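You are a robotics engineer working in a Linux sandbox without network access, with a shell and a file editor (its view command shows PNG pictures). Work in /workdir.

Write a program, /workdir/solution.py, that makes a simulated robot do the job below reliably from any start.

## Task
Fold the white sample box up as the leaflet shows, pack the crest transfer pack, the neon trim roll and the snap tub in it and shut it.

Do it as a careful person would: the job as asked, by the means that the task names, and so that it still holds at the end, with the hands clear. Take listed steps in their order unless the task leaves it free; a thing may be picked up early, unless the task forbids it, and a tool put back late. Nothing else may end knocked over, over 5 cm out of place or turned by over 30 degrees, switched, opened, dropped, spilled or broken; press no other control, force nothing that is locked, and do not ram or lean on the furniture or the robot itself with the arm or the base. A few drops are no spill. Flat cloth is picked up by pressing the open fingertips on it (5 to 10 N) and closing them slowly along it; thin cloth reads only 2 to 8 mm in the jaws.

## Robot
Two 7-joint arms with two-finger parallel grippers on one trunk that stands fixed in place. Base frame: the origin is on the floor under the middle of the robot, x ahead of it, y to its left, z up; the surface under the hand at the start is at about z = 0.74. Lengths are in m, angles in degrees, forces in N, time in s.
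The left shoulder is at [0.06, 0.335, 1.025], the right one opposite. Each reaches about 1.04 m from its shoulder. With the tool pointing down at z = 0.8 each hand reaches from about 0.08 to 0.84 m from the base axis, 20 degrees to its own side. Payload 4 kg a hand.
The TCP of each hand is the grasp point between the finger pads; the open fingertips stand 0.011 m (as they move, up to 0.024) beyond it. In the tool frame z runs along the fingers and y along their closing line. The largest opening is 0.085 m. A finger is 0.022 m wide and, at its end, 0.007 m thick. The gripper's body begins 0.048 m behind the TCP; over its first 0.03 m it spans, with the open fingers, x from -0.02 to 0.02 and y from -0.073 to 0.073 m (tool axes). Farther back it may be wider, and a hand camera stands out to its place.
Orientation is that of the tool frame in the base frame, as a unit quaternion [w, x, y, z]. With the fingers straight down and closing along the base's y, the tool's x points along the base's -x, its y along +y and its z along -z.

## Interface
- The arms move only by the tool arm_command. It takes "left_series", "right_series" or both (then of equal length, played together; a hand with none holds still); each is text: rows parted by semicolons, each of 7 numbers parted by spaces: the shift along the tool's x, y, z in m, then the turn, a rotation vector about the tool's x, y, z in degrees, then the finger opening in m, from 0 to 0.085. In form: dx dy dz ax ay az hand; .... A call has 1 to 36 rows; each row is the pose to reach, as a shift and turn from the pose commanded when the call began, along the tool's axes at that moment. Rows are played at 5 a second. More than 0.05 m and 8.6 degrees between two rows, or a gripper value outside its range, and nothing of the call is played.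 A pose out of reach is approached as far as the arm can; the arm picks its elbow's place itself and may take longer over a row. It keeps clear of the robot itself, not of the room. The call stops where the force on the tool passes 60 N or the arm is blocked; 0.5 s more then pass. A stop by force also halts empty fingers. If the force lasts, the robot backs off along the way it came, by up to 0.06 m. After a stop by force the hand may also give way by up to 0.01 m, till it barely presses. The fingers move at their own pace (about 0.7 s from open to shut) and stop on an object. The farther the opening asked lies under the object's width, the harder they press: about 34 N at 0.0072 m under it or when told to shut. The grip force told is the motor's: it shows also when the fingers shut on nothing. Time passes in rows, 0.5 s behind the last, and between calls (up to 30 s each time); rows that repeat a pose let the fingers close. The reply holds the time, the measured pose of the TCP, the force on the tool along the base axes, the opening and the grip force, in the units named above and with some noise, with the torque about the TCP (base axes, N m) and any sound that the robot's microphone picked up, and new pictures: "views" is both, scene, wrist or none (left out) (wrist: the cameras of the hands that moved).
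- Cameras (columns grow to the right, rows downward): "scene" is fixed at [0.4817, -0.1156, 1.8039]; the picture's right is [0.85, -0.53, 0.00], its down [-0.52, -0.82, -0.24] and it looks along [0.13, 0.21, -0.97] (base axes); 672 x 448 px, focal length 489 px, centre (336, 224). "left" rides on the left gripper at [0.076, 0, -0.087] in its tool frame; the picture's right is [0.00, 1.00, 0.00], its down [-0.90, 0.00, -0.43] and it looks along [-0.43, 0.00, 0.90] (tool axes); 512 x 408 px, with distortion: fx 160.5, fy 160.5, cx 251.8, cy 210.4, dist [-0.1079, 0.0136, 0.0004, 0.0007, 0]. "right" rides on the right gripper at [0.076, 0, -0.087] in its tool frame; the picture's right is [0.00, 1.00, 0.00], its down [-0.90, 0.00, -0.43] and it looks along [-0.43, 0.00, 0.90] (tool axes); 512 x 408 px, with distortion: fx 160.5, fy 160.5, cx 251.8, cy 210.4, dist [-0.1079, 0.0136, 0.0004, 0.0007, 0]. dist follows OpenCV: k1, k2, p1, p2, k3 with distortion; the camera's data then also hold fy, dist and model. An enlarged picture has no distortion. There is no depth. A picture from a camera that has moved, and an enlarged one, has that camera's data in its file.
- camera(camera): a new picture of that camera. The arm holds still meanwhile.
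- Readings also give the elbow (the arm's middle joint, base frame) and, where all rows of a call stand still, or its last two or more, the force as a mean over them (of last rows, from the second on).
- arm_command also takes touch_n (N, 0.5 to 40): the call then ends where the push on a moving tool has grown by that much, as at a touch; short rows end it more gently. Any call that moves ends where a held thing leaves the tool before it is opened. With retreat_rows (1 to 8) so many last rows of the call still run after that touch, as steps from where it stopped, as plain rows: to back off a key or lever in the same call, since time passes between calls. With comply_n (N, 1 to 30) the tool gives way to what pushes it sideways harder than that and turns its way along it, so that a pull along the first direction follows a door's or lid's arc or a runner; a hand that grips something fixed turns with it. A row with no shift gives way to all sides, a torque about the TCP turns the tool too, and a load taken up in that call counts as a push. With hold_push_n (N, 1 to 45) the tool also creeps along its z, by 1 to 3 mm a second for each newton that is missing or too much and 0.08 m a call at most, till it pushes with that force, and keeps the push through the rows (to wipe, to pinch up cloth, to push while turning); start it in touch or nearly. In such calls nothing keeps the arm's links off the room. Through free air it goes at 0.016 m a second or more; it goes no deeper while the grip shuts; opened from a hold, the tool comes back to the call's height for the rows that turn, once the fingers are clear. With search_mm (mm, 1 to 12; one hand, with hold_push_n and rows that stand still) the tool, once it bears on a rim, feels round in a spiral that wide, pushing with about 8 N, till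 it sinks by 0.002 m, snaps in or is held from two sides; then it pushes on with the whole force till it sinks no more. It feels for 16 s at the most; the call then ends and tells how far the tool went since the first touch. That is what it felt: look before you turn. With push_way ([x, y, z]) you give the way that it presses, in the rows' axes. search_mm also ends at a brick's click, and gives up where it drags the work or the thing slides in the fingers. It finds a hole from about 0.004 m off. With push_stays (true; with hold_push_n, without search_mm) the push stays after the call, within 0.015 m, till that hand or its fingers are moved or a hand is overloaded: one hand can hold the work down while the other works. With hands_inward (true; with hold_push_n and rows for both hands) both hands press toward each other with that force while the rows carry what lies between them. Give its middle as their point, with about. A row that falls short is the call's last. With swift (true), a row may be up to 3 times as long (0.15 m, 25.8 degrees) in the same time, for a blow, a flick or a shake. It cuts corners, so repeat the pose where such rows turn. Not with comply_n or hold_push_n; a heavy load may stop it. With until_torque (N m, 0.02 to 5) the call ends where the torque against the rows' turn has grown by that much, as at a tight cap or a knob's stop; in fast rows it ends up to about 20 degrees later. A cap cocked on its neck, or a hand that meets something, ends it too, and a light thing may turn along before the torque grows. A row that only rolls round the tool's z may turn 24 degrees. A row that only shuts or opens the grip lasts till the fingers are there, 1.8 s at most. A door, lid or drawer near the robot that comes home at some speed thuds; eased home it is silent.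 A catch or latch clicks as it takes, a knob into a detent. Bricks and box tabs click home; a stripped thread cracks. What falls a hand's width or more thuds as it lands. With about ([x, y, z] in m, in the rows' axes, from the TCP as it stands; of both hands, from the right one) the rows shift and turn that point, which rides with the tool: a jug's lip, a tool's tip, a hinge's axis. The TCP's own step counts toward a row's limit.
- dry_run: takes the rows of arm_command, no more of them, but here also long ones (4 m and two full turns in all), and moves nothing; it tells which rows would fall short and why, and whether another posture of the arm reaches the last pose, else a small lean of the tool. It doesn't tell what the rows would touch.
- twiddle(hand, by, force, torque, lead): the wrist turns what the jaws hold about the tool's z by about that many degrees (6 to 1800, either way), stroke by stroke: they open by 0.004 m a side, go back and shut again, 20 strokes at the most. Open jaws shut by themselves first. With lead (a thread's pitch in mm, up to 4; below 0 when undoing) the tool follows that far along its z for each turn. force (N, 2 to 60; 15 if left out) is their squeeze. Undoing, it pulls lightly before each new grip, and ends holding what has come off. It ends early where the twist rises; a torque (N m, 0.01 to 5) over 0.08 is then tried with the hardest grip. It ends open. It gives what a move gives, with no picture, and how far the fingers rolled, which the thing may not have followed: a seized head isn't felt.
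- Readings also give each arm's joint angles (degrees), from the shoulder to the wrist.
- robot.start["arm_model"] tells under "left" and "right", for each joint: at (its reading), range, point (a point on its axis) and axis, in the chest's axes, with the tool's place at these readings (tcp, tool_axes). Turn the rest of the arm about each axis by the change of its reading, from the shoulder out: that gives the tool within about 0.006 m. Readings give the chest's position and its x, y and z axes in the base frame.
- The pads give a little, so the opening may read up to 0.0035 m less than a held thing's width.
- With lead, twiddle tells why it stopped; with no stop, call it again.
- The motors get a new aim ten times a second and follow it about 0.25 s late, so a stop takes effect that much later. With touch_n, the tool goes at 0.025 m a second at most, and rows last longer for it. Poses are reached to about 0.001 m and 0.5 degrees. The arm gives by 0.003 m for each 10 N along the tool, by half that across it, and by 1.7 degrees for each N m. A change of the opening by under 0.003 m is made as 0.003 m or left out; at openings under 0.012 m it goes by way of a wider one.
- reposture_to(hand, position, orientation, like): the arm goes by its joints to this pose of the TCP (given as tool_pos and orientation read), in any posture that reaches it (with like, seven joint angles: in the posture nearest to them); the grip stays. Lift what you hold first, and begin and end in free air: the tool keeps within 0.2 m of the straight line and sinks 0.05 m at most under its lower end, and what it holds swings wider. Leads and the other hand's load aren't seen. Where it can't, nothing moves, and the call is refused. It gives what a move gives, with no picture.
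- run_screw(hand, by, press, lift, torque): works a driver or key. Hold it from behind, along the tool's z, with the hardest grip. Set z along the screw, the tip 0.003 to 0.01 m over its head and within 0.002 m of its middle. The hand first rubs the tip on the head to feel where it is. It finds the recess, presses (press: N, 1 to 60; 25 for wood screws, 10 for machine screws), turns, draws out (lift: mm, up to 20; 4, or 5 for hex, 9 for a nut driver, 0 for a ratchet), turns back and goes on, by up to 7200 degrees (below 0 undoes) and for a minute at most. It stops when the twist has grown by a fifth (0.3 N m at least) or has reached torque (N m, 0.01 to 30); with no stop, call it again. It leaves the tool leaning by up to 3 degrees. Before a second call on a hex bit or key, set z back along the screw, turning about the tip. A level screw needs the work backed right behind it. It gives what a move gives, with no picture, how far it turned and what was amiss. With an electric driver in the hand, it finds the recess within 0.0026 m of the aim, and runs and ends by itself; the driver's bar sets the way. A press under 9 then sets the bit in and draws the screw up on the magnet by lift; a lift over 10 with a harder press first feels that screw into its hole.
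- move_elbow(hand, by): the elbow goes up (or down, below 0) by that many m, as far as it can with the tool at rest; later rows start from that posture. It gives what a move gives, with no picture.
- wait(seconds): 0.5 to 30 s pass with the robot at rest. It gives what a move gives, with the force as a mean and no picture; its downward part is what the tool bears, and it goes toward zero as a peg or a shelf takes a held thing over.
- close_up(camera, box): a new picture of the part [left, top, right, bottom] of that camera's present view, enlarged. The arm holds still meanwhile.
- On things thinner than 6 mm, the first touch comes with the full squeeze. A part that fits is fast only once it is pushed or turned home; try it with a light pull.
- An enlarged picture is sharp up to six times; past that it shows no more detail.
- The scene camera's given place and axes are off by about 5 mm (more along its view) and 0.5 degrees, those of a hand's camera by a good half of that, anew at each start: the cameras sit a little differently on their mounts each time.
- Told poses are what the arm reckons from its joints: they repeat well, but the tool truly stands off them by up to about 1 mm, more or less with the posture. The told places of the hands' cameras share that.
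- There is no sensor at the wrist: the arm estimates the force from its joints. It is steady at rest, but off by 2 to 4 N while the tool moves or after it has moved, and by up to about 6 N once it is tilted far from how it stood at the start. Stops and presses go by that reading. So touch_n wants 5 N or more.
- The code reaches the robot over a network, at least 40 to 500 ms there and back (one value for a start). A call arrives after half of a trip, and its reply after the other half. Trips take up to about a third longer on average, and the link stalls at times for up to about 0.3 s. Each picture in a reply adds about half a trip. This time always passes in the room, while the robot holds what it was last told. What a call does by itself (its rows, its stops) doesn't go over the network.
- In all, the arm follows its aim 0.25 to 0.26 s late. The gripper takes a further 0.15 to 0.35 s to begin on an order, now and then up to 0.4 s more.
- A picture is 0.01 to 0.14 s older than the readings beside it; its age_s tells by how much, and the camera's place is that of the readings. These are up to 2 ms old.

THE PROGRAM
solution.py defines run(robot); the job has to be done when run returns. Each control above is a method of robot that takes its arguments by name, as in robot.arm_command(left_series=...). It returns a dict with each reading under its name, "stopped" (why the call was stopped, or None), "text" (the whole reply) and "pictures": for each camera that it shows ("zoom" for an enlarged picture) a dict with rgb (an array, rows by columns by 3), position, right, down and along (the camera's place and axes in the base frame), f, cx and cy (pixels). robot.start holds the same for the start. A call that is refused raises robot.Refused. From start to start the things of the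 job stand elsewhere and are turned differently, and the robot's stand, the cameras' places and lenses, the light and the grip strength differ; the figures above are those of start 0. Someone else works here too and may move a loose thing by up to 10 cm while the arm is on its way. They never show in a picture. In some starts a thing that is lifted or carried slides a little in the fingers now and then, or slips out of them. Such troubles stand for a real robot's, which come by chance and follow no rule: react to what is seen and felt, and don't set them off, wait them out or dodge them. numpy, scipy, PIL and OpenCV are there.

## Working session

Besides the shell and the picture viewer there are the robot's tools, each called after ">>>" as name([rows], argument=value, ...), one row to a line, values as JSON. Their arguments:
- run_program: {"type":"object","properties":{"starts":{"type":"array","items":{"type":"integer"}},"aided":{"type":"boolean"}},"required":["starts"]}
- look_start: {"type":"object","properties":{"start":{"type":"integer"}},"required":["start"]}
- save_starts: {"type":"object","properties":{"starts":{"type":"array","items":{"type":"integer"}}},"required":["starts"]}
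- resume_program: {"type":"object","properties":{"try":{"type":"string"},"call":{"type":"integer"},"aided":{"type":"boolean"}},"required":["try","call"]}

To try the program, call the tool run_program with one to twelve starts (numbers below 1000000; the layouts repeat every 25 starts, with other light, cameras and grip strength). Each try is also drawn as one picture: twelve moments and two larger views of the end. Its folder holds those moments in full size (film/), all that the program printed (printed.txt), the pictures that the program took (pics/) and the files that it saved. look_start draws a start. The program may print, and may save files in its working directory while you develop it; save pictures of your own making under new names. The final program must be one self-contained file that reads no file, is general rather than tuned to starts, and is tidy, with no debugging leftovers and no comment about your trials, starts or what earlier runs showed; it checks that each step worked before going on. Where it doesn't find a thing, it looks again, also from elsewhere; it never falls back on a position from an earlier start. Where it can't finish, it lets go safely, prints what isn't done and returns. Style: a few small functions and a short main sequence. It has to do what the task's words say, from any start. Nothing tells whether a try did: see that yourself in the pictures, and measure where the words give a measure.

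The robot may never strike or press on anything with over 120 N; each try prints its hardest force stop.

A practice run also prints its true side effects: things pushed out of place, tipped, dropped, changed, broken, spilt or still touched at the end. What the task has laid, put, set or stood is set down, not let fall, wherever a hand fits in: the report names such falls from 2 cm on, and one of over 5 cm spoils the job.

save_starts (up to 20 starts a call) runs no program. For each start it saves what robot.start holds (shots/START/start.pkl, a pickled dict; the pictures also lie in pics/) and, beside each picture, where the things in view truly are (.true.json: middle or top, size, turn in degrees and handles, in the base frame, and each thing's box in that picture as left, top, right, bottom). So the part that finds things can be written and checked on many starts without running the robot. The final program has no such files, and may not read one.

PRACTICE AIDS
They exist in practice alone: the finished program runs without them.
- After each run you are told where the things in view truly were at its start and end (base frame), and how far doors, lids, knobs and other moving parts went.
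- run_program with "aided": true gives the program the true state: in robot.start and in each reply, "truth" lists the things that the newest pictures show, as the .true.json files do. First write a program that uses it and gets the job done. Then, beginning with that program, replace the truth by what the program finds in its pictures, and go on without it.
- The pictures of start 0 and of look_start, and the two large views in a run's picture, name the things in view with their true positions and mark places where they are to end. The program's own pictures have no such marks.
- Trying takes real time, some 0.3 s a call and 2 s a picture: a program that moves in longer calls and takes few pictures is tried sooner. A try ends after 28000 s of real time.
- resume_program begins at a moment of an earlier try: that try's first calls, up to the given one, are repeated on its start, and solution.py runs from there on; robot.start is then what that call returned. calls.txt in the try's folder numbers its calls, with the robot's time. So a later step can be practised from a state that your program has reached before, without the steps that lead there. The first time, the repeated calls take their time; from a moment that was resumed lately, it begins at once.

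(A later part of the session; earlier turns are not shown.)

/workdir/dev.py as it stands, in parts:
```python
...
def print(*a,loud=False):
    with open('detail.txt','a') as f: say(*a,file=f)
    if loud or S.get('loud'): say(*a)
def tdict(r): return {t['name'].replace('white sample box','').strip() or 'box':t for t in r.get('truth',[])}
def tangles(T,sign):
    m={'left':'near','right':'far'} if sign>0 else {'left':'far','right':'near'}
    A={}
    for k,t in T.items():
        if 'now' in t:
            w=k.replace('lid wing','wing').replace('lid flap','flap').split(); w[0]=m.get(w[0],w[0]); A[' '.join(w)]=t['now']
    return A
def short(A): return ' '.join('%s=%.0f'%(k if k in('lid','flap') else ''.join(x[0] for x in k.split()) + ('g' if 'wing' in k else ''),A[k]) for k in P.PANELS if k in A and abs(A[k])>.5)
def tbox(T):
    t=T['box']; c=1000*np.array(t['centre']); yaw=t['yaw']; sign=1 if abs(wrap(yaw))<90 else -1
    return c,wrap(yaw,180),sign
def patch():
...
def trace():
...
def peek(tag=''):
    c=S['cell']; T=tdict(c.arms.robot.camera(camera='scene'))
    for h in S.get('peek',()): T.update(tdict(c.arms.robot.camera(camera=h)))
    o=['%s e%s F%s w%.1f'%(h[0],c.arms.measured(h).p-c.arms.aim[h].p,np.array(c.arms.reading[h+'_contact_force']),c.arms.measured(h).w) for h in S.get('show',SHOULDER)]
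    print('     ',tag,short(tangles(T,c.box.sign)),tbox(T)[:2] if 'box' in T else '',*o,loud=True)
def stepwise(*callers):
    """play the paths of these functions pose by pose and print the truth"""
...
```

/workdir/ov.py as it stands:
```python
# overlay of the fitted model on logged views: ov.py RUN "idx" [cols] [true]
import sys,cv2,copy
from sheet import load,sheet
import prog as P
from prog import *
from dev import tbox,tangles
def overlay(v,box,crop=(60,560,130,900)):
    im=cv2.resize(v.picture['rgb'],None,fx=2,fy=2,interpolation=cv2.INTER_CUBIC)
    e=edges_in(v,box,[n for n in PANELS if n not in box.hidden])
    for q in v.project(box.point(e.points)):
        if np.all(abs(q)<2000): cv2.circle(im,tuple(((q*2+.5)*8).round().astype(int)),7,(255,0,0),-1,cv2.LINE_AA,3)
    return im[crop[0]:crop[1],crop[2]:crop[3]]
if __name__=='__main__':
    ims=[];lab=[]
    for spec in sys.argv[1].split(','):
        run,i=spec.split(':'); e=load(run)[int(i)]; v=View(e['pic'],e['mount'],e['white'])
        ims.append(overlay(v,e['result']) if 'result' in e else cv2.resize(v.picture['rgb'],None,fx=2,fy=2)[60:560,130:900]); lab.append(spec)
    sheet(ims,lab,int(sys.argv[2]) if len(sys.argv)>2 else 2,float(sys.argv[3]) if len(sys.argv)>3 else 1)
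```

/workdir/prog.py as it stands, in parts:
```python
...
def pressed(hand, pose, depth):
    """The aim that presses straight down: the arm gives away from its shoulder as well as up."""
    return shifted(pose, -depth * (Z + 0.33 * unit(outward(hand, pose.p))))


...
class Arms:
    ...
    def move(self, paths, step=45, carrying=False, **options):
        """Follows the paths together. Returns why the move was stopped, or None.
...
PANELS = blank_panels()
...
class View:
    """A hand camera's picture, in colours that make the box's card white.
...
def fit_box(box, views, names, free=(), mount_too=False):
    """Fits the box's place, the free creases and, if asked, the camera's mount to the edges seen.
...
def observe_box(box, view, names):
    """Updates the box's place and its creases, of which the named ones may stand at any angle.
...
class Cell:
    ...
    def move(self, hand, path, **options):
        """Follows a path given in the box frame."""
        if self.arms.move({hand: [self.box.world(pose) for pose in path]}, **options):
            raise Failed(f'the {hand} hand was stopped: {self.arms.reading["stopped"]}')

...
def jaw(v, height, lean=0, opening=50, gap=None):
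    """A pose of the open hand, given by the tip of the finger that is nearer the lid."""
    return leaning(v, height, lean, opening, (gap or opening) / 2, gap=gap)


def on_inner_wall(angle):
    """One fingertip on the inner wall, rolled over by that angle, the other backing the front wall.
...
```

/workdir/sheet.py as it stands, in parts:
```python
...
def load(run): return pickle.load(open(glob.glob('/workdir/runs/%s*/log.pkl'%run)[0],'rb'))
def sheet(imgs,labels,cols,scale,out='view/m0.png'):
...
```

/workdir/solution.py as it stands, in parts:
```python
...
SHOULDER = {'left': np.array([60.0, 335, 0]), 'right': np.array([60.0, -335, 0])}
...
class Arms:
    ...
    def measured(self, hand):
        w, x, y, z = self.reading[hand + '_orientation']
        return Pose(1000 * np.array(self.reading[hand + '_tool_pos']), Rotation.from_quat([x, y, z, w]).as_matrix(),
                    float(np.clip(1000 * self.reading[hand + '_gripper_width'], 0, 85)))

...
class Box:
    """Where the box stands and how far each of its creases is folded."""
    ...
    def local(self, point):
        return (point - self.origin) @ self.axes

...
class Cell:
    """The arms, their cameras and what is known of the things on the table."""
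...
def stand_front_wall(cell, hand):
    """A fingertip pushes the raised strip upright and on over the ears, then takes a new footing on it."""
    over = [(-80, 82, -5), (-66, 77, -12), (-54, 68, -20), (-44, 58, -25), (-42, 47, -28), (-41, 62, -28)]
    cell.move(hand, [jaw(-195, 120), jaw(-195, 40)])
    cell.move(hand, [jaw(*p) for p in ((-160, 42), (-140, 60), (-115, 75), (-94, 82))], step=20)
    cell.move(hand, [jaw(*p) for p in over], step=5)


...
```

View /workdir/runs/053_start6/film.png

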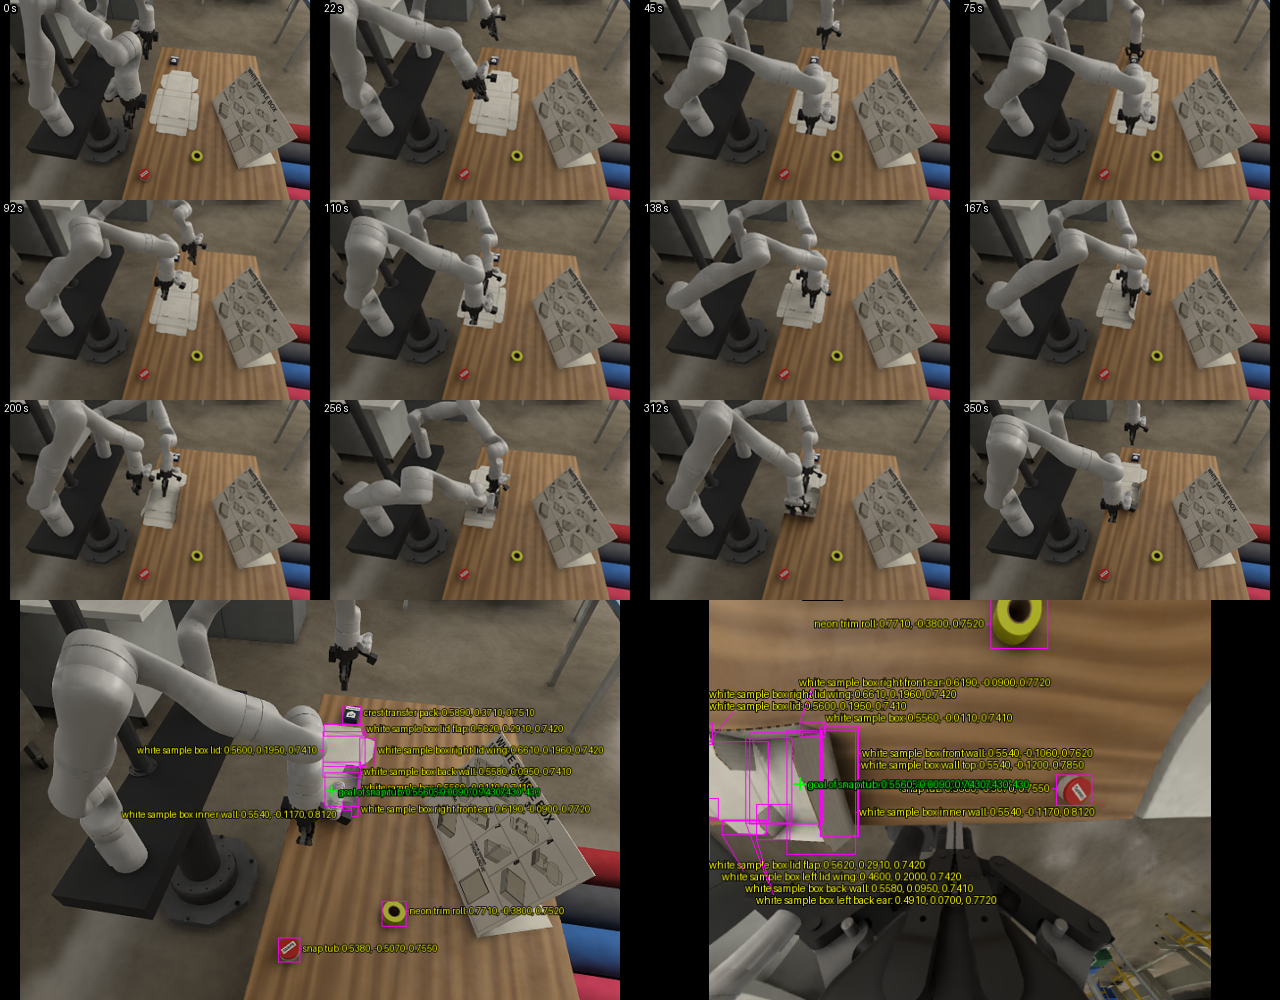

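```bash
cd /workdir && cat > sol_peek.py <<'E'
import sys; sys.path.insert(0,'/workdir')
from dev import *
import cv2
def run(robot):
    c=Cell(robot); S['cell']=c; S['loud']=1
    T={}
    for cam in ('scene','left','right'):
        r=robot.camera(camera=cam); T.update(tdict(r)); cv2.imwrite('peek_%s.png'%cam,r['pictures'][cam]['rgb'][...,::-1])
    p,yaw,sign=tbox(T); c.box=Box(p,yaw,sign)
    print(p,yaw,short(tangles(T,sign)))
    for h in SHOULDER: print(h,c.box.local(c.arms.measured(h).p),r[h+'_contact_force'],r[h+'_gripper_width'])
E
cp sol_peek.py solution.py
```

```text
(no output)
```

>>> resume_program(try="runs/053_start6", call=114, aided=true)

```text
start 6: the program crashed; ended at 325 s after 3 calls; force stops 0; side effects: sample box is still touched; picture: runs/054_start6/film.png
truly, at the start (base frame, m): white sample box middle [0.635, -0.086, 0.741], turned -1.0 degrees; crest transfer pack middle [0.581, 0.333, 0.751], turned 176.0 degrees; white sample box inside top [0.635, -0.084, 0.743], turned -1.0 degrees; neon trim roll middle [0.771, -0.38, 0.752], turned 104.0 degrees; snap tub middle [0.538, -0.507, 0.755], turned 47.0 degrees; white sample box left back ear middle [0.527, 0.022, 0.741], turned to 0.0 degrees (shut 90.0, open 0.0); white sample box left lid wing middle [0.54, 0.126, 0.741], turned to 0.0 degrees (shut 90.0, open 0.0); white sample box left side middle [0.524, -0.083, 0.741], turned to 0.0 degrees (shut 90.0, open 0.0); white sample box back wall middle [0.638, 0.02, 0.741], turned to -0.0 degrees (shut 90.0, open 0.0); white sample box lid middle [0.64, 0.12, 0.741], turned to 0.0 degrees (shut 90.0, open 0.0); white sample box inner wall middle [0.631, -0.246, 0.741], turned to 0.0 degrees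 (shut 90.0, open 0.0); white sample box left front ear middle [0.522, -0.191, 0.741], turned to -0.0 degrees (shut 90.0, open 0.0); white sample box lid flap middle [0.643, 0.216, 0.741], turned to 0.0 degrees (shut 90.0, open 0.0); white sample box wall top middle [0.631, -0.219, 0.741], turned to -0.0 degrees (shut 90.0, open 0.0); white sample box front wall middle [0.632, -0.192, 0.741], turned to -0.0 degrees (shut 90.0, open 0.0); white sample box right lid wing middle [0.741, 0.121, 0.741], turned to 0.0 degrees (shut 90.0, open 0.0)
truly, at the end (base frame, m): white sample box middle [0.555, -0.051, 0.741], turned -1.0 degrees; crest transfer pack middle [0.589, 0.371, 0.751], turned 176.0 degrees; white sample box inside top [0.555, -0.05, 0.743], turned -1.0 degrees; neon trim roll middle [0.771, -0.38, 0.752], turned 104.0 degrees; snap tub middle [0.538, -0.507, 0.755], turned 47.0 degrees; white sample box back wall middle [0.557, 0.054, 0.741], turned to 0.0 degrees (shut 90.0, open 0.0); white sample box right back ear middle [0.621, 0.026, 0.77], turned to 89.6 degrees (shut 90.0, open 0.0); white sample box left back ear middle [0.495, 0.029, 0.767], turned to 87.7 degrees (shut 90.0, open 0.0); white sample box inner wall middle [0.552, -0.198, 0.784], turned to 1.4 degrees (shut 90.0, open 0.0); white sample box wall top middle [0.553, -0.178, 0.766], turned to 11.8 degrees (shut 90.0, open 0.0); white sample box right side middle [0.646, -0.053, 0.765], turned to 80.2 degrees (shut 90.0, open 0.0); white sample box left side middle [0.467, -0.05, 0.766], turned to 85.6 degrees (shut 90.0, open 0.0); white sample box front wall middle [0.553, -0.154, 0.753], turned to 28.0 degrees (shut 90.0, open 0.0); white sample box lid middle [0.559, 0.155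, 0.741], turned to -0.0 degrees (shut 90.0, open 0.0); white sample box left front ear middle [0.495, -0.128, 0.768], turned to 91.1 degrees (shut 90.0, open 0.0); white sample box right front ear middle [0.615, -0.131, 0.77], turned to 90.0 degrees (shut 90.0, open 0.0)
truly, parts that move: white sample box left back ear turns from 90 (shut) to 0 (open) degrees: 0 at the start, -32.2 to 149.3 on the way, 87.7 at the end; white sample box left lid wing turns from 90 (shut) to 0 (open) degrees: 0 at the start, 0 to 0 on the way, 0 at the end; white sample box left side turns from 90 (shut) to 0 (open) degrees: 0 at the start, -0.2 to 147.7 on the way, 85.6 at the end; white sample box back wall turns from 90 (shut) to 0 (open) degrees: -0 at the start, -0 to -0 on the way, 0 at the end; white sample box lid turns from 90 (shut) to 0 (open) degrees: 0 at the start, -0.1 to 0 on the way, -0 at the end; white sample box inner wall turns from 90 (shut) to 0 (open) degrees: 0 at the start, 0 to 13.3 on the way, 1.4 at the end; white sample box left front ear turns from 90 (shut) to 0 (open) degrees: -0 at the start, -32.3 to 154.1 on the way, 91.1 at the end; white sample box lid flap turns from 90 (shut) to 0 (open) degrees: 0 at the start, 0 to 0 on the way, 0 at the end
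[555. -51. 741.] -1.0 fw=28 wt=12 iw=1 fs=80 ffe=90 fbe=90 ns=86 nfe=91 nbe=88
Traceback (most recent call last):
  File "solution.py", line 11, in run
    for h in SHOULDER: print(h,c.box.local(c.arms.measured(h).p),r[h+'_contact_force'],r[h+'_gripper_width'])
                                                                 ~^^^^^^^^^^^^^^^^^^^^
KeyError: 'left_contact_force'
```

```bash
cd /workdir && cat > sol_peek.py <<'E'
import sys; sys.path.insert(0,'/workdir')
from dev import *
import cv2
def run(robot):
    c=Cell(robot); S['cell']=c; S['loud']=1; trace(); S['peek']=['left']
    T={}
    for cam in ('scene','left','right'):
        r=robot.camera(camera=cam); T.update(tdict(r)); cv2.imwrite('peek_%s.png'%cam,r['pictures'][cam]['rgb'][...,::-1])
    p,yaw,sign=tbox(T); c.box=b=Box(p,yaw,sign)
    print(p,yaw,short(tangles(T,sign)))
    for h in SHOULDER: print(h,c.box.local(c.arms.measured(h).p),robot.start[h+'_contact_force'],robot.start[h+'_gripper_width'])
    h=b.lid_hand; c.arms.aim[h]=c.arms.commanded[h]
    stepwise('stand_front_wall')
    try: stand_front_wall(c,b.front_hand)
    except Failed as e: print(e)
    peek()
E
cp sol_peek.py solution.py
```

```text
(no output)
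```

>>> resume_program(try="runs/053_start6", call=114, aided=true)

```text
start 6: the program ran to its end; ended at 351 s after 41 calls; force stops 0; side effects: sample box is still touched; sample box inner is still touched; picture: runs/055_start6/film.png
truly, at the start (base frame, m): white sample box middle [0.635, -0.086, 0.741], turned -1.0 degrees; crest transfer pack middle [0.581, 0.333, 0.751], turned 176.0 degrees; white sample box inside top [0.635, -0.084, 0.743], turned -1.0 degrees; neon trim roll middle [0.771, -0.38, 0.752], turned 104.0 degrees; snap tub middle [0.538, -0.507, 0.755], turned 47.0 degrees; white sample box left back ear middle [0.527, 0.022, 0.741], turned to 0.0 degrees (shut 90.0, open 0.0); white sample box left lid wing middle [0.54, 0.126, 0.741], turned to 0.0 degrees (shut 90.0, open 0.0); white sample box left side middle [0.524, -0.083, 0.741], turned to 0.0 degrees (shut 90.0, open 0.0); white sample box back wall middle [0.638, 0.02, 0.741], turned to -0.0 degrees (shut 90.0, open 0.0); white sample box lid middle [0.64, 0.12, 0.741], turned to 0.0 degrees (shut 90.0, open 0.0); white sample box inner wall middle [0.631, -0.246, 0.741], turned to 0.0 degrees (shut 90.0, open 0.0); white sample box left front ear middle [0.522, -0.191, 0.741], turned to -0.0 degrees (shut 90.0, open 0.0); white sample box lid flap middle [0.643, 0.216, 0.741], turned to 0.0 degrees (shut 90.0, open 0.0); white sample box wall top middle [0.631, -0.219, 0.741], turned to -0.0 degrees (shut 90.0, open 0.0); white sample box front wall middle [0.632, -0.192, 0.741], turned to -0.0 degrees (shut 90.0, open 0.0); white sample box right lid wing middle [0.741, 0.121, 0.741], turned to 0.0 degrees (shut 90.0, open 0.0)
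truly, at the end (base frame, m): white sample box middle [0.555, -0.051, 0.741], turned -1.0 degrees; crest transfer pack middle [0.589, 0.371, 0.751], turned 176.0 degrees; white sample box inside top [0.555, -0.05, 0.743], turned -1.0 degrees; neon trim roll middle [0.771, -0.38, 0.752], turned 104.0 degrees; snap tub middle [0.538, -0.507, 0.755], turned 47.0 degrees; white sample box wall top middle [0.554, -0.129, 0.791], turned to 60.6 degrees (shut 90.0, open 0.0); white sample box inner wall middle [0.554, -0.104, 0.799], turned to 12.4 degrees (shut 90.0, open 0.0); white sample box back wall middle [0.557, 0.054, 0.741], turned to 0.0 degrees (shut 90.0, open 0.0); white sample box front wall middle [0.554, -0.133, 0.766], turned to 90.7 degrees (shut 90.0, open 0.0); white sample box right back ear middle [0.618, 0.026, 0.767], turned to 89.6 degrees (shut 90.0, open 0.0); white sample box left back ear middle [0.496, 0.029, 0.767], turned to 87.7 degrees (shut 90.0, open 0.0); white sample box left front ear middle [0.495, -0.126, 0.767], turned to 94.9 degrees (shut 90.0, open 0.0); white sample box right front ear middle [0.613, -0.128, 0.767], turned to 94.8 degrees (shut 90.0, open 0.0); white sample box right side middle [0.643, -0.053, 0.766], turned to 86.3 degrees (shut 90.0, open 0.0); white sample box left side middle [0.467, -0.05, 0.766], turned to 86.4 degrees (shut 90.0, open 0.0); white sample box lid middle [0.559, 0.155, 0.742], turned to -0.0 degrees (shut 90.0, open 0.0)
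truly, parts that move: white sample box left back ear turns from 90 (shut) to 0 (open) degrees: 0 at the start, 0 to 87.7 on the way, 87.7 at the end; white sample box left lid wing turns from 90 (shut) to 0 (open) degrees: 0 at the start, 0 to 0 on the way, 0 at the end; white sample box left side turns from 90 (shut) to 0 (open) degrees: 0 at the start, 0 to 86.4 on the way, 86.4 at the end; white sample box back wall turns from 90 (shut) to 0 (open) degrees: -0 at the start, -0 to -0 on the way, 0 at the end; white sample box lid turns from 90 (shut) to 0 (open) degrees: 0 at the start, 0 to 0 on the way, -0 at the end; white sample box inner wall turns from 90 (shut) to 0 (open) degrees: 0 at the start, 0 to 20.3 on the way, 12.4 at the end; white sample box left front ear turns from 90 (shut) to 0 (open) degrees: -0 at the start, -0 to 107 on the way, 94.9 at the end; white sample box lid flap turns from 90 (shut) to 0 (open) degrees: 0 at the start, 0 to 0 on the way, 0 at the end
[555. -51. 741.] -1.0 fw=28 wt=12 iw=1 fs=80 ffe=90 fbe=90 ns=86 nfe=91 nbe=88
left [ 1.7 72.5 23.1] [-0.1, 4.8, 33.0] 0.0
right [  -0.4 -211.3   62. ] [-1.0, -1.3, 0.9] 0.0501
      [-220.   141.4] wt=12 iw=1 fs=80 ffe=90 fbe=90 ns=86 nfe=91 nbe=88 (array([555., -51., 741.]), -1.0) r e[-0.1 -0.9  0.5] F[-0.8  0.4 -0.2] w50.1
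      [-220.    61.4] fw=28 wt=12 iw=1 fs=80 ffe=90 fbe=90 ns=86 nfe=91 nbe=88 (array([555., -51., 741.]), -1.0) r e[-0.1 -1.3 -0.4] F[-0.3 -0.8  0.2] w50.1
      [-185.    63.4] fw=40 wt=17 iw=4 fs=80 ffe=90 fbe=90 ns=86 nfe=91 nbe=88 (array([555., -51., 741.]), -1.0) r e[-0.1 -1.   1. ] F[ 0.6 -3.8  2.5] w49.6
      [-165.    81.4] fw=54 wt=17 iw=4 fs=80 ffe=90 fbe=90 ns=86 nfe=91 nbe=88 (array([555., -51., 741.]), -1.0) r e[-0.1 -0.1  0.2] F[-0.9 -1.8  0.2] w49.6
      [-140.    96.4] fw=67 wt=18 iw=5 fs=80 ffe=90 fbe=90 ns=86 nfe=91 nbe=88 (array([555., -51., 741.]), -1.0) r e[-0.6 -1.  -0.4] F[-1.  -2.2 -1.1] w49.6
      [-119.   103.4] fw=81 wt=18 iw=5 fs=80 ffe=90 fbe=90 ns=86 nfe=91 nbe=88 (array([555., -51., 741.]), -1.0) r e[-0.2 -0.6  0.6] F[-1.4 -2.2  0.2] w49.6
      [-106.8  101.2] fw=89 wt=17 iw=4 fs=80 ffe=90 fbe=90 ns=86 nfe=91 nbe=88 (array([555., -51., 741.]), -1.0) r e[-0.1 -0.9  0.2] F[-0.1 -1.8  0.5] w49.6
      [-94.9  92.8] fw=91 wt=25 iw=9 fs=80 ffe=94 fbe=90 ns=85 nfe=98 nbe=88 (array([555., -51., 741.]), -1.0) r e[-0.3 -1.4  0.4] F[ 0.2 -3.4  1.2] w50.1
      [-84.8  79.6] fw=91 wt=38 iw=12 fs=80 ffe=96 fbe=90 ns=85 nfe=103 nbe=88 (array([555., -51., 741.]), -1.0) r e[-0.2 -0.7  2.6] F[-1.1 -2.   5.1] w50.7
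      [-75.7  66.9] fw=92 wt=55 iw=15 fs=82 ffe=99 fbe=90 ns=85 nfe=107 nbe=88 (array([555., -51., 741.]), -1.0) r e[-0.2  0.1  3. ] F[ 0.5 -1.6  6.3] w51.5
      [-74.1  54.2] fw=91 wt=71 iw=20 fs=86 ffe=100 fbe=90 ns=86 nfe=100 nbe=88 (array([555., -51., 741.]), -1.0) r e[-0.3  0.3  3.9] F[0.2 0.6 8. ] w52.1
      [-73.1  69.2] fw=91 wt=60 iw=12 fs=86 ffe=95 fbe=90 ns=86 nfe=95 nbe=88 (array([555., -51., 741.]), -1.0) r e[-0.7 -1.5  0.1] F[-0.3 -0.9  0.8] w50.7
       fw=91 wt=61 iw=12 fs=86 ffe=95 fbe=90 ns=86 nfe=95 nbe=88 (array([555., -51., 741.]), -1.0) r e[-0.7 -1.5  0.1] F[-0.3 -0.9  0.8] w50.7
```

```bash
cd /workdir && cat sheet.py vt_ear.py; cat runs/053_start6/pics/145_right.json; echo; cat rect.py | head -30
```

```text
import sys,pickle,glob,cv2,numpy as np
import dev
def load(run): return pickle.load(open(glob.glob('/workdir/runs/%s*/log.pkl'%run)[0],'rb'))
def sheet(imgs,labels,cols,scale,out='view/m0.png'):
    ims=[]
    for im,l in zip(imgs,labels):
        im=cv2.resize(np.ascontiguousarray(im[:,:,::-1]),None,fx=scale,fy=scale,interpolation=cv2.INTER_AREA if scale<1 else cv2.INTER_CUBIC)
        cv2.putText(im,l,(3,13),0,0.45,(0,255,255),1); ims.append(im)
    h=max(i.shape[0] for i in ims); w=max(i.shape[1] for i in ims)
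    S=np.zeros((h*((len(ims)+cols-1)//cols),w*cols,3),np.uint8)
    for k,i in enumerate(ims): S[k//cols*h:k//cols*h+i.shape[0],k%cols*w:k%cols*w+i.shape[1]]=i
    cv2.imwrite(out,S)
if __name__=='__main__':
    L=load(sys.argv[1]); idx=eval(sys.argv[2]) if len(sys.argv)>2 else range(len(L))
    sheet([L[i]['pic']['rgb'] for i in idx],['%d %s %s %s'%(i,L[i]['stage'],L[i]['hand'][0],L[i]['names']) for i in idx],int(sys.argv[3]) if len(sys.argv)>3 else 5,float(sys.argv[4]) if len(sys.argv)>4 else .6)
import sys,copy
from sheet import load
from prog import *
from dev import tbox,tangles
np.set_printoptions(precision=1,suppress=True,linewidth=200)
for run in sys.argv[1].split(','):
  for i,e in enumerate(load(run)):
    if e['names'] and 'ear' in e['names'][0].split() :
        name=e['names'][0]; v=View(e['pic'],e['mount'],e['white']); box=copy.deepcopy(e['result']); A=tangles(e['T'],box.sign)
        def score(angle):
            ed = edges_in(v, box, [name], {**box.angles, name: angle})
            return v.contrast(box.point(ed.points), 2.5 * ed.sideways @ box.axes.T).clip(0, 0.3).sum()
        def line(angle):
            R,sh=box.placing(name,{**box.angles,name:angle}); p,t=DOTS[name][0]; keep=abs(t[:,1])>0.99
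            pts=box.point(p[keep]@R.T+sh); n=box.axes@R@Z
            S=np.arange(-2,2.1,.5)[:,None,None]
            w=[v.sample(v.whiteness,pts+(S+k)*n) for k in(-3.5,0,3.5)]
            return np.nanmax(np.nan_to_num(np.minimum(w[0],w[2])-w[1]).clip(0,.3).mean(axis=1))
        an=np.arange(-30,120,2); s=np.array([score(a) for a in an]); l=np.array([line(a) for a in an])
        print(run,i,name,'true %.0f'%A[name],'edge best',an[s.argmax()],'%.2f'%s.max(),'at true %.2f'%s[abs(an-A[name])<5].max(),'| line best',an[l.argmax()],'%.2f'%l.max(),'else %.2f'%l[abs(an-A[name])>25].max())
        other='far' if 'near' in name else 'near'
        name=name.replace(name.split()[0],other,1)
        if A[name]<30:
            l=np.array([line(a) for a in an]); print('      unfolded',name,'%.0f'%A[name],'line',an[an>55][l[an>55].argmax()],'%.2f'%l[an>55].max())
{"position": [0.5729, -0.2603, 0.9828], "right": [-0.0099, -0.9999, 0.0039], "down": [-0.9038, 0.0106, 0.4278], "along": [-0.4278, 0.0007, -0.9039], "f": 160.5, "cx": 251.8, "cy": 210.4, "fy": 160.5, "dist": [-0.1079, 0.0136, 0.0004, 0.0007, 0], "model": "radial", "age_s": 0.07}
import json,cv2,numpy as np
def load(p):
    c=json.load(open(p+'.json')); c['rgb']=cv2.imread(p+'.png')[:,:,::-1]; return c
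def project(c,P):
    d=P-np.array(c['position']); z=d@np.array(c['along']); x=d@np.array(c['right'])/z; y=d@np.array(c['down'])/z
    if 'dist' in c and c['dist'] is not None:
        k1,k2,p1,p2,k3=c['dist']; r2=x*x+y*y; k=1+k1*r2+k2*r2**2+k3*r2**3
        x,y=x*k+2*p1*x*y+p2*(r2+2*x*x), y*k+p1*(r2+2*y*y)+2*p2*x*y
    return np.stack([c['cx']+c['f']*x,c['cy']+c.get('fy',c['f'])*y],-1)
def rect(c,cx,cy,yaw,z,vr,ur,s):
    # image x = v (box y), image y = u (box x)
    v,u=np.meshgrid(np.arange(vr[0],vr[1],1/s)/1000,np.arange(ur[0],ur[1],1/s)/1000)
    a=np.radians(yaw)
    P=np.stack([cx+u*np.cos(a)-v*np.sin(a),cy+u*np.sin(a)+v*np.cos(a),0*u+z],-1)
    q=project(c,P).astype(np.float32)
    return cv2.remap(np.ascontiguousarray(c['rgb']),q[...,0],q[...,1],cv2.INTER_CUBIC)
```

```bash
cd /workdir && cat > off.py <<'E'
# views from a run folder's pics (no log)
import json,cv2,glob,numpy as np
from prog import *
def pic(run,name):
    p=glob.glob('/workdir/runs/%s*/pics/%s'%(run,name+'.json'))[0][:-5]
    c=json.load(open(p+'.json')); c={k:np.array(v) if isinstance(v,list) else v for k,v in c.items()}; c['rgb']=np.ascontiguousarray(cv2.imread(p+'.png')[:,:,::-1]); return c
E
cat > t1.py <<'E'
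from off import *
from ov import overlay
from sheet import sheet
np.set_printoptions(precision=1,suppress=True,linewidth=170)
R='053_start6'
w=View(pic(R,'008_right'),np.zeros(6)).white
vs=[View(pic(R,n),np.zeros(6),w) for n in ('014_right','017_right','019_right')]
b=Box((635,-86),-1,1)
for v in vs: observe_box(b,v,[])
print(fit_box(b,vs,PANELS,mount_too=True),b.origin,b.yaw,vs[0].mount); m=vs[0].mount
b=Box((555,-51),-1,1); b.angles.update({'far side':80,'near side':86,'far front ear':90,'near front ear':91,'far back ear':90,'near back ear':88})
ims=[]
for n,names in (('137_right',[]),('145_right',['front wall'])):
    v=View(pic(R,n),m,w); print(observe_box(b,v,names),b.origin,b.yaw,{k:round(a) for k,a in b.angles.items() if abs(a)>.5}); ims.append(overlay(v,b))
sheet(ims,['',''],2,1)
E
python3 t1.py; grep -h "seen" runs/047_*/detail.txt | grep "\*fw"
```

```text
431 [635.3 -86.  740. ] -1.2601419530374935 [ 1.3 -0.4 -3.6 -0.   0.  -0. ]
97 [555.1 -51.6 740. ] -0.5814223951995747 {'far side': 80, 'far front ear': 90, 'far back ear': 90, 'near side': 86, 'near front ear': 91, 'near back ear': 88}
77 [554.5 -43.4 740. ] -0.9283509031779487 {'front wall': 29, 'far side': 80, 'far front ear': 75, 'far back ear': 90, 'near side': 86, 'near front ear': 91, 'near back ear': 88}
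   seen t=387 l n=77 553.1,-49.0,-0.1 err -0.9,2.0,-0.1 *fwg 90/91
   seen t=414 l n=73 555.5,-51.3,1.0 err 0.5,-0.3,0.0 *fwg 92/92
   seen t=356 l n=67 549.0,-72.0,1.8 err 0.0,0.0,-0.2 *fwg 91/92
   seen t=395 l n=73 556.8,-49.6,-0.1 err 0.8,1.4,-0.1 *fwg 90/90
   seen t=400 l n=77 553.3,-51.1,0.3 err 0.3,0.9,0.3 *fwg 91/92
```

View /workdir/view/m0.png

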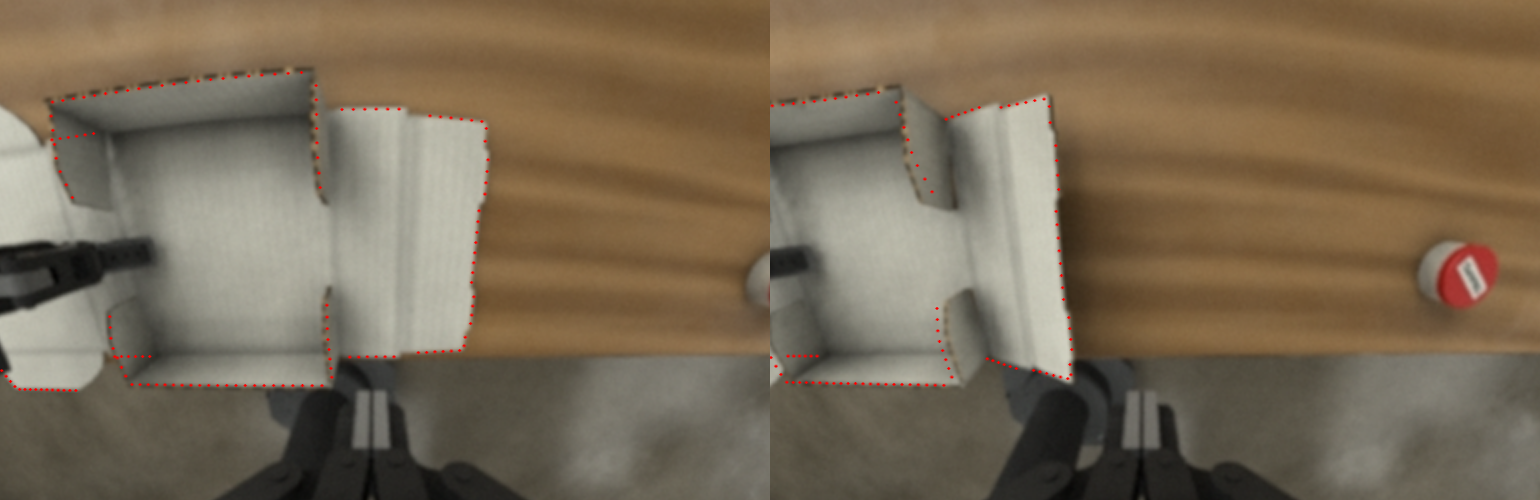

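```bash
cd /workdir; grep -n -A32 "lock_front_wall" runs/047_start10/detail.txt | head -40; awk -F'[= ]' '$2>325 && $2<400' runs/047_start10/trace.txt | cut -c1-200; sed -n 124,156p runs/047_start10/calls.txt | tr '\n' ';'
```

```text
31:== lock_front_wall t=313.8
32-   seen t=319 r n=126 559.3,-42.3,0.2 err 1.3,0.7,0.2 
33-   seen t=343 r n=104 558.6,-42.2,-0.2 err 0.6,0.8,-0.2 wt 0/14
34-   t=362.0 ['roll_front_wall'] stopped in row 3 (right hand): the held thing left the tool; the comma 
35-   RESYNC t=377 right [-0.6  2.7  0. ] 0.4
36-   seen t=377 r n=113 558.1,-39.2,-0.0 err 0.1,1.8,-0.0 wt 51/37 iw 41/62
37-   t=391.9 ['roll_front_wall'] stopped in row 24 (right hand): the held thing left the tool; the comm 
38-   seen t=408 r n=112 558.3,-38.9,-0.1 err 0.3,2.1,-0.1 wt 54/37 iw 41/67
39-   seen t=438 r n=93 558.9,-40.3,-0.0 err 0.9,0.7,-0.0 wt 56/37 iw 50/69
40:FAILED t=438 ['lock_front_wall:747'] Failed('the tabs of the front wall do not lock')
t=325.7 ['lift_edge'] l e[ 6.7 -3.6 20.6] F[-2.4  0.1 34.4] w0.0 | r e[ 3.3 -5.2  6.2] F[ 0.4 -8.5 10.5] w40.4  
t=333.7 ['lift_edge'] l e[ 6.7 -3.1 20.6] F[-2.9  0.9 34.8] w0.0 | r e[ 1.5 -2.8  0.3] F[ 2.  -5.1  1.1] w40.0  
t=338.1 ['lift_edge'] l e[ 6.7 -3.1 20.6] F[-3.1  1.2 34.9] w0.0  
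t=339.2 ['lock_front_wall'] l e[ 6.7 -3.1 20.6] F[-3.   0.9 35.1] w0.0  
t=342.9 ['look_down'] l e[ 6.8 -3.2 20.6] F[-2.8  0.7 34.9] w0.0  
t=346.1 ['stand_front_wall'] l e[ 6.8 -3.2 20.6] F[-3.2  1.1 35.4] w0.0  
t=348.4 ['stand_front_wall'] l e[ 6.8 -3.2 20.6] F[-2.9  0.6 35.3] w0.0  
t=353.3 ['stand_front_wall'] l e[ 6.8 -3.2 20.6] F[-2.6  0.7 35.1] w0.0  
t=355.0 ['roll_front_wall'] l e[ 6.8 -3.2 20.6] F[-2.9  0.6 34.9] w0.0 | r e[ 0.4 -1.   2.3] F[-0.5 -7.1  2.4] w52.0  
t=360.5 ['roll_front_wall'] l e[ 6.8 -3.2 20.6] F[-2.8  0.6 35. ] w0.0  
t=362.0 ['roll_front_wall'] l e[ 7.3 -2.4 21.6] F[-0.9  2.   3.8] w0.0 stopped in row 3 (right hand): the held thing left the tool; the commanded pose is now the measured one 
t=364.1 ['roll_front_wall'] l e[ 7.3 -2.7 20.7] F[ 0.2  2.5 37.8] w0.0  
t=367.0 ['roll_front_wall'] l e[ 7.3 -2.8 20.7] F[ 0.2  2.2 38.5] w0.0  
t=368.5 ['press_tabs_home'] l e[ 7.2 -2.8 20.7] F[-0.1  2.1 38.6] w0.0  
t=370.2 ['hold'] l e[ 7.2 -2.8 20.7] F[ 0.   2.  38.4] w0.0 | r e[0.5 3.7 2.2] F[ 1.1 -1.6  3.6] w0.0  
t=371.3 ['hold'] l e[ 7.2 -2.8 20.7] F[ 0.6  1.7 37.7] w0.0 | r e[ 6.5  6.7 20.7] F[ 2.7 -2.3 30.6] w0.0  
t=375.3 ['unhold'] l e[ 7.2 -2.9 20.6] F[ 0.1  2.  38.5] w0.0  
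t=377.0 ['look_down'] l e[ 7.2 -2.9 20.6] F[ 0.   1.3 38.5] w0.0  
t=380.6 ['restand_front_wall'] l e[ 7.2 -2.9 20.6] F[ 0.1  1.  38.4] w0.0  
t=384.6 ['restand_front_wall'] l e[ 7.1 -2.9 20.6] F[ 0.1  1.1 38.4] w0.0  
t=386.3 ['roll_front_wall'] l e[ 7.1 -2.9 20.6] F[ 0.1  1.1 38.6] w0.0  
t=391.9 ['roll_front_wall'] l e[ 6.9 -2.2 21.4] F[-1.   1.1  4.2] w0.0 stopped in row 24 (right hand): the held thing left the tool; the commanded pose is now the measured one 
t=393.1 ['roll_front_wall'] l e[ 7.1 -2.4 20.6] F[-0.7  1.2 37.3] w0.0  
t=395.4 ['roll_front_wall'] l e[ 7.1 -2.5 20.6] F[-0.6  1.3 37.5] w0.0 | r e[-0.6 -4.2 -0.1] F[-0.7 -4.2 -0.8] w9.2  
t=398.3 ['roll_front_wall'] l e[ 7.2 -2.6 20.6] F[-0.2  0.9 37.1] w0.0  
t=399.8 ['press_tabs_home'] l e[ 7.2 -2.7 20.6] F[ 0.   1.  37.3] w0.0  
124 309.5 s camera;125 311.5 s arm_command;126 313.8 s arm_command;127 316.1 s arm_command;128 317.2 s arm_command;129 319.2 s arm_command;130 319.4 s camera;131 319.7 s camera;132 324.1 s arm_command;133 325.7 s arm_command;134 333.7 s arm_command;135 338.1 s arm_command;136 339.2 s arm_command;137 342.9 s arm_command;138 343.1 s camera;139 343.4 s camera;140 346.1 s arm_command;141 348.4 s arm_command;142 353.3 s arm_command;143 355.0 s arm_command;144 360.5 s arm_command;145 362.0 s arm_command;146 364.1 s arm_command;147 367.0 s arm_command;148 368.5 s arm_command;149 370.2 s arm_command;150 371.3 s arm_command;151 374.0 s wait;152 375.3 s arm_command;153 377.0 s arm_command;154 377.2 s camera;155 377.4 s camera;156 380.6 s arm_command;
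```

```bash
cd /workdir && for r in 047_start1 047_start2 047_start3 047_start8 047_start15 046_start19; do echo $r; grep -E "stand_front|roll_front" runs/$r/trace.txt | cut -c1-200; done
```

```text
047_start1
t=319.3 ['stand_front_wall'] l e[ 6.6 -4.  20.1] F[-1.8  2.4 35.7] w0.0  
t=321.5 ['stand_front_wall'] l e[ 6.6 -4.  20.1] F[-1.5  1.9 35. ] w0.0  
t=326.2 ['stand_front_wall'] l e[ 6.6 -4.  20.1] F[-1.3  2.2 35. ] w0.0  
t=327.8 ['roll_front_wall'] l e[ 6.6 -3.9 20.1] F[-1.2  2.  34.8] w0.0 | r e[ 0.4 -1.7  2.1] F[-1.  -6.1  5.5] w50.4  
t=333.4 ['roll_front_wall'] l e[ 6.3 -3.3 21. ] F[-1.   3.1  4.9] w0.0 stopped in row 24 (right hand): the held thing left the tool; the commanded pose is now the measured one 
t=334.3 ['roll_front_wall'] l e[ 6.6 -3.5 20.3] F[-0.3  1.8 34.8] w0.0  
t=336.5 ['roll_front_wall'] l e[ 6.6 -3.4 20.3] F[-0.2  2.2 35.3] w0.0 | r e[ 1.  -4.6  3.1] F[-2.7 -6.   8.7] w9.2  
t=339.3 ['roll_front_wall'] l e[ 6.6 -3.4 20.3] F[-0.3  2.2 35.2] w0.0  
047_start2
t=281.7 ['stand_front_wall'] l e[ 5.8 -4.2 20.7] F[-1.6  0.9 36.3] w0.0  
t=284.0 ['stand_front_wall'] l e[ 5.8 -4.2 20.7] F[-1.1  0.5 36.3] w0.0  
t=289.0 ['stand_front_wall'] l e[ 5.8 -4.2 20.7] F[-1.3  0.8 36.3] w0.0  
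t=290.8 ['roll_front_wall'] l e[ 5.8 -4.2 20.7] F[-1.4  1.  36.5] w0.0  
t=296.4 ['roll_front_wall'] l e[ 5.9 -4.2 20.7] F[-1.2  1.1 36.1] w0.0 | r e[-0.   0.3  2. ] F[-2.  -1.3  6.6] w27.7  
t=299.2 ['roll_front_wall'] l e[ 5.9 -4.1 20.7] F[-1.3  1.1 36.3] w0.0 | r e[ 0.2 -3.3  3.1] F[-1.3 -3.9  9.9] w9.2  
t=302.2 ['roll_front_wall'] l e[ 5.9 -4.1 20.7] F[-1.2  1.  35.8] w0.0  
047_start3
t=314.4 ['stand_front_wall'] l e[ 6.2 -3.4 20.4] F[ 0.2 -2.6 31.7] w0.0  
t=317.4 ['stand_front_wall'] l e[ 6.2 -3.4 20.4] F[ 0.4 -2.9 31.3] w0.0  
t=322.4 ['stand_front_wall'] l e[ 6.2 -3.4 20.4] F[ 0.6 -2.9 31.2] w0.0  
t=324.0 ['roll_front_wall'] l e[ 6.2 -3.4 20.4] F[ 0.4 -2.8 31.3] w0.0  
t=329.5 ['roll_front_wall'] l e[ 6.2 -3.3 20.4] F[ 0.5 -3.  31.1] w0.0  
t=331.8 ['roll_front_wall'] l e[ 6.2 -3.4 20.4] F[ 0.5 -2.8 31.1] w0.0  
t=340.7 ['roll_front_wall'] l e[ 6.3 -3.3 20.4] F[ 0.3 -2.7 31.6] w0.0  
t=343.6 ['roll_front_wall'] l e[ 6.3 -3.3 20.4] F[ 0.4 -2.9 31.1] w0.0  
047_start8
t=314.6 ['stand_front_wall'] l e[ 6.1 -3.5 20.8] F[-0.6  0.3 35.9] w0.0  
t=316.8 ['stand_front_wall'] l e[ 6.1 -3.5 20.8] F[-0.6  0.2 35.7] w0.0  
t=321.6 ['stand_front_wall'] l e[ 6.1 -3.5 20.8] F[-0.5  0.4 35.8] w0.0  
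t=323.8 ['roll_front_wall'] l e[ 6.1 -3.4 20.8] F[-0.5  0.5 35.8] w0.0 | r e[ 0.  -3.6  1.6] F[-1.  -4.8  1.7] w43.2  
t=329.8 ['roll_front_wall'] l e[ 6.2 -3.4 20.8] F[-0.7  0.8 36.2] w0.0  
t=331.9 ['roll_front_wall'] l e[ 6.2 -3.4 20.8] F[-0.4  0.3 35.7] w0.0  
t=340.7 ['roll_front_wall'] l e[ 6.2 -3.4 20.8] F[-0.4  0.4 35.7] w0.0  
t=349.4 ['roll_front_wall'] l e[ 6.4 -3.5 20.8] F[-0.6  0.3 36.3] w0.0 | r e[-0.2  0.2 -0.9] F[ 0.3  1.2 -8.5] w9.6  
t=353.0 ['roll_front_wall'] l e[ 6.4 -3.5 20.8] F[-0.3  0.  35.8] w0.0  
047_start15
t=340.0 ['stand_front_wall'] l e[ 7.  -3.2 21. ] F[ 2.1  5.8 32. ] w0.0  
t=342.4 ['stand_front_wall'] l e[ 7.  -3.2 21. ] F[ 2.2  5.7 32. ] w0.0  
t=347.4 ['stand_front_wall'] l e[ 7.  -3.2 21. ] F[ 2.3  5.6 32. ] w0.0  
t=349.2 ['roll_front_wall'] l e[ 7.  -3.2 21. ] F[ 2.2  5.6 32. ] w0.0  
t=354.8 ['roll_front_wall'] l e[ 7.  -3.2 21. ] F[ 2.3  5.6 32.2] w0.0  
t=357.2 ['roll_front_wall'] l e[ 7.  -3.3 21. ] F[ 2.8  5.4 31.9] w0.0 | r e[ 0.1 -3.6  2.8] F[-2.4 -2.4  7.1] w9.1  
t=360.3 ['roll_front_wall'] l e[ 7.  -3.3 21. ] F[ 2.4  5.3 32.1] w0.0  
046_start19
t=297.2 ['stand_front_wall'] r e[ 6.3  3.4 20.7] F[-1.4 -2.4 35.7] w0.0  
t=299.4 ['stand_front_wall'] r e[ 6.3  3.3 20.7] F[-1.4 -2.2 35.6] w0.0  
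t=304.2 ['stand_front_wall'] r e[ 6.4  3.3 20.7] F[-1.4 -2.3 35.7] w0.0  
t=305.9 ['roll_front_wall'] l e[0.5 1.8 3.1] F[-0.3  4.7  4.2] w51.3 | r e[ 6.4  3.3 20.7] F[-1.3 -2.4 35.6] w0.0  
t=311.3 ['roll_front_wall'] l e[1.1 0.4 3.4] F[0.  2.1 6.7] w28.4 | r e[ 6.5  3.2 21. ] F[-1.3 -2.4 35.5] w0.0  
t=314.0 ['roll_front_wall'] l e[1.  3.8 3.5] F[-2.3  6.3  6.2] w9.2 | r e[ 6.5  3.1 21. ] F[-1.1 -2.5 35.4] w0.0  
t=317.0 ['roll_front_wall'] r e[ 6.5  3.1 21. ] F[-1.3 -2.4 35.6] w0.0  
```

```bash
cd /workdir && cat > exp_wall.py <<'E'
import dev
from dev import *
def setup(robot,run=None,shift=(0,0),place=None,w=0):
    """state in the middle of lock_front_wall, front hand in free air, holder pressing"""
    patch(); trace(); S['stage']='x'; S['loud']=1
    T=tdict(robot.camera(camera='scene')); 
    if 'box' not in T: T.update(tdict(robot.camera(camera='left')))
    p,yaw,sign=tbox(T)
    c=Cell(robot); S['cell']=c; c.box=b=Box(p,yaw,sign); S['peek']=[b.lid_hand]
    if run:
        o=pickle.load(open('/workdir/runs/%s/state_lock_front_wall.pkl'%run,'rb')); c.mounts,c.whites,b.angles=o.mounts,o.whites,o.box.angles
    h=b.lid_hand; m=c.arms.measured(h); c.arms.aim[h]=c.arms.commanded[h]=pressed(h,m._replace(w=0),20)
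    h=b.front_hand; c.arms.aim[h]=c.arms.commanded[h]=c.arms.aim[h]._replace(w=w)
    b.origin=np.array([p[0]+shift[0],p[1]+shift[1],740.]); S['true']=Box(p,yaw,sign)
    if place: b.origin=np.array([*place[:2],740.]); b.yaw=place[2]
    S['show']=[h]; return c
def pk(tag=''):
    c=S['cell']; h=c.box.front_hand; T=tdict(c.arms.robot.camera(camera=c.box.lid_hand))
    if 'wall top' not in T or 'front wall' not in T or 'inner wall' not in T: T.update(tdict(c.arms.robot.camera(camera='scene')))
    A=tangles(T,c.box.sign); m=c.arms.measured(h); f=lambda k:'%.0f'%A[k] if k in A else '?'
    e=(m.p-c.arms.aim[h].p)@c.box.axes; F=np.array(c.arms.reading[h+'_contact_force'])@c.box.axes
    print('  %-9s fw %s wt %s iw %s ears %s %s sides %s %s | e %.1f %.1f F %.0f %.0f w %.1f'%(tag,*map(f,('front wall','wall top','inner wall','far front ear','near front ear','far side','near side')),*e[1:],*F[1:],m.w),
      'MOVED %s'%(tbox(T)[0]-S['true'].origin)[:2] if 'box' in T and np.linalg.norm((tbox(T)[0]-S['true'].origin)[:2])>1.5 else '')
E
cat > solution.py <<'E'
import sys; sys.path.insert(0,'/workdir')
from exp_wall import *
def run(robot):
    c=setup(robot,'047_start10',place=(558.6,-42.2,-0.2),w=50); h=c.box.front_hand; pk('start')
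    c.move(h, [jaw(-39, 70, -28), jaw(-36.5, 58, -28)], step=5); pk('footing')
    A=np.linspace(90,156,12)
    for k in range(0,12,2):
        c.move(h,[on_inner_wall(a) for a in A[k:k+2]],step=2); pk('a=%.0f'%A[k+1])
    c.move(h,[jaw(-66,6,0,0,17)]*8); pk('squeezed')
E
```

```text
(no output)
```

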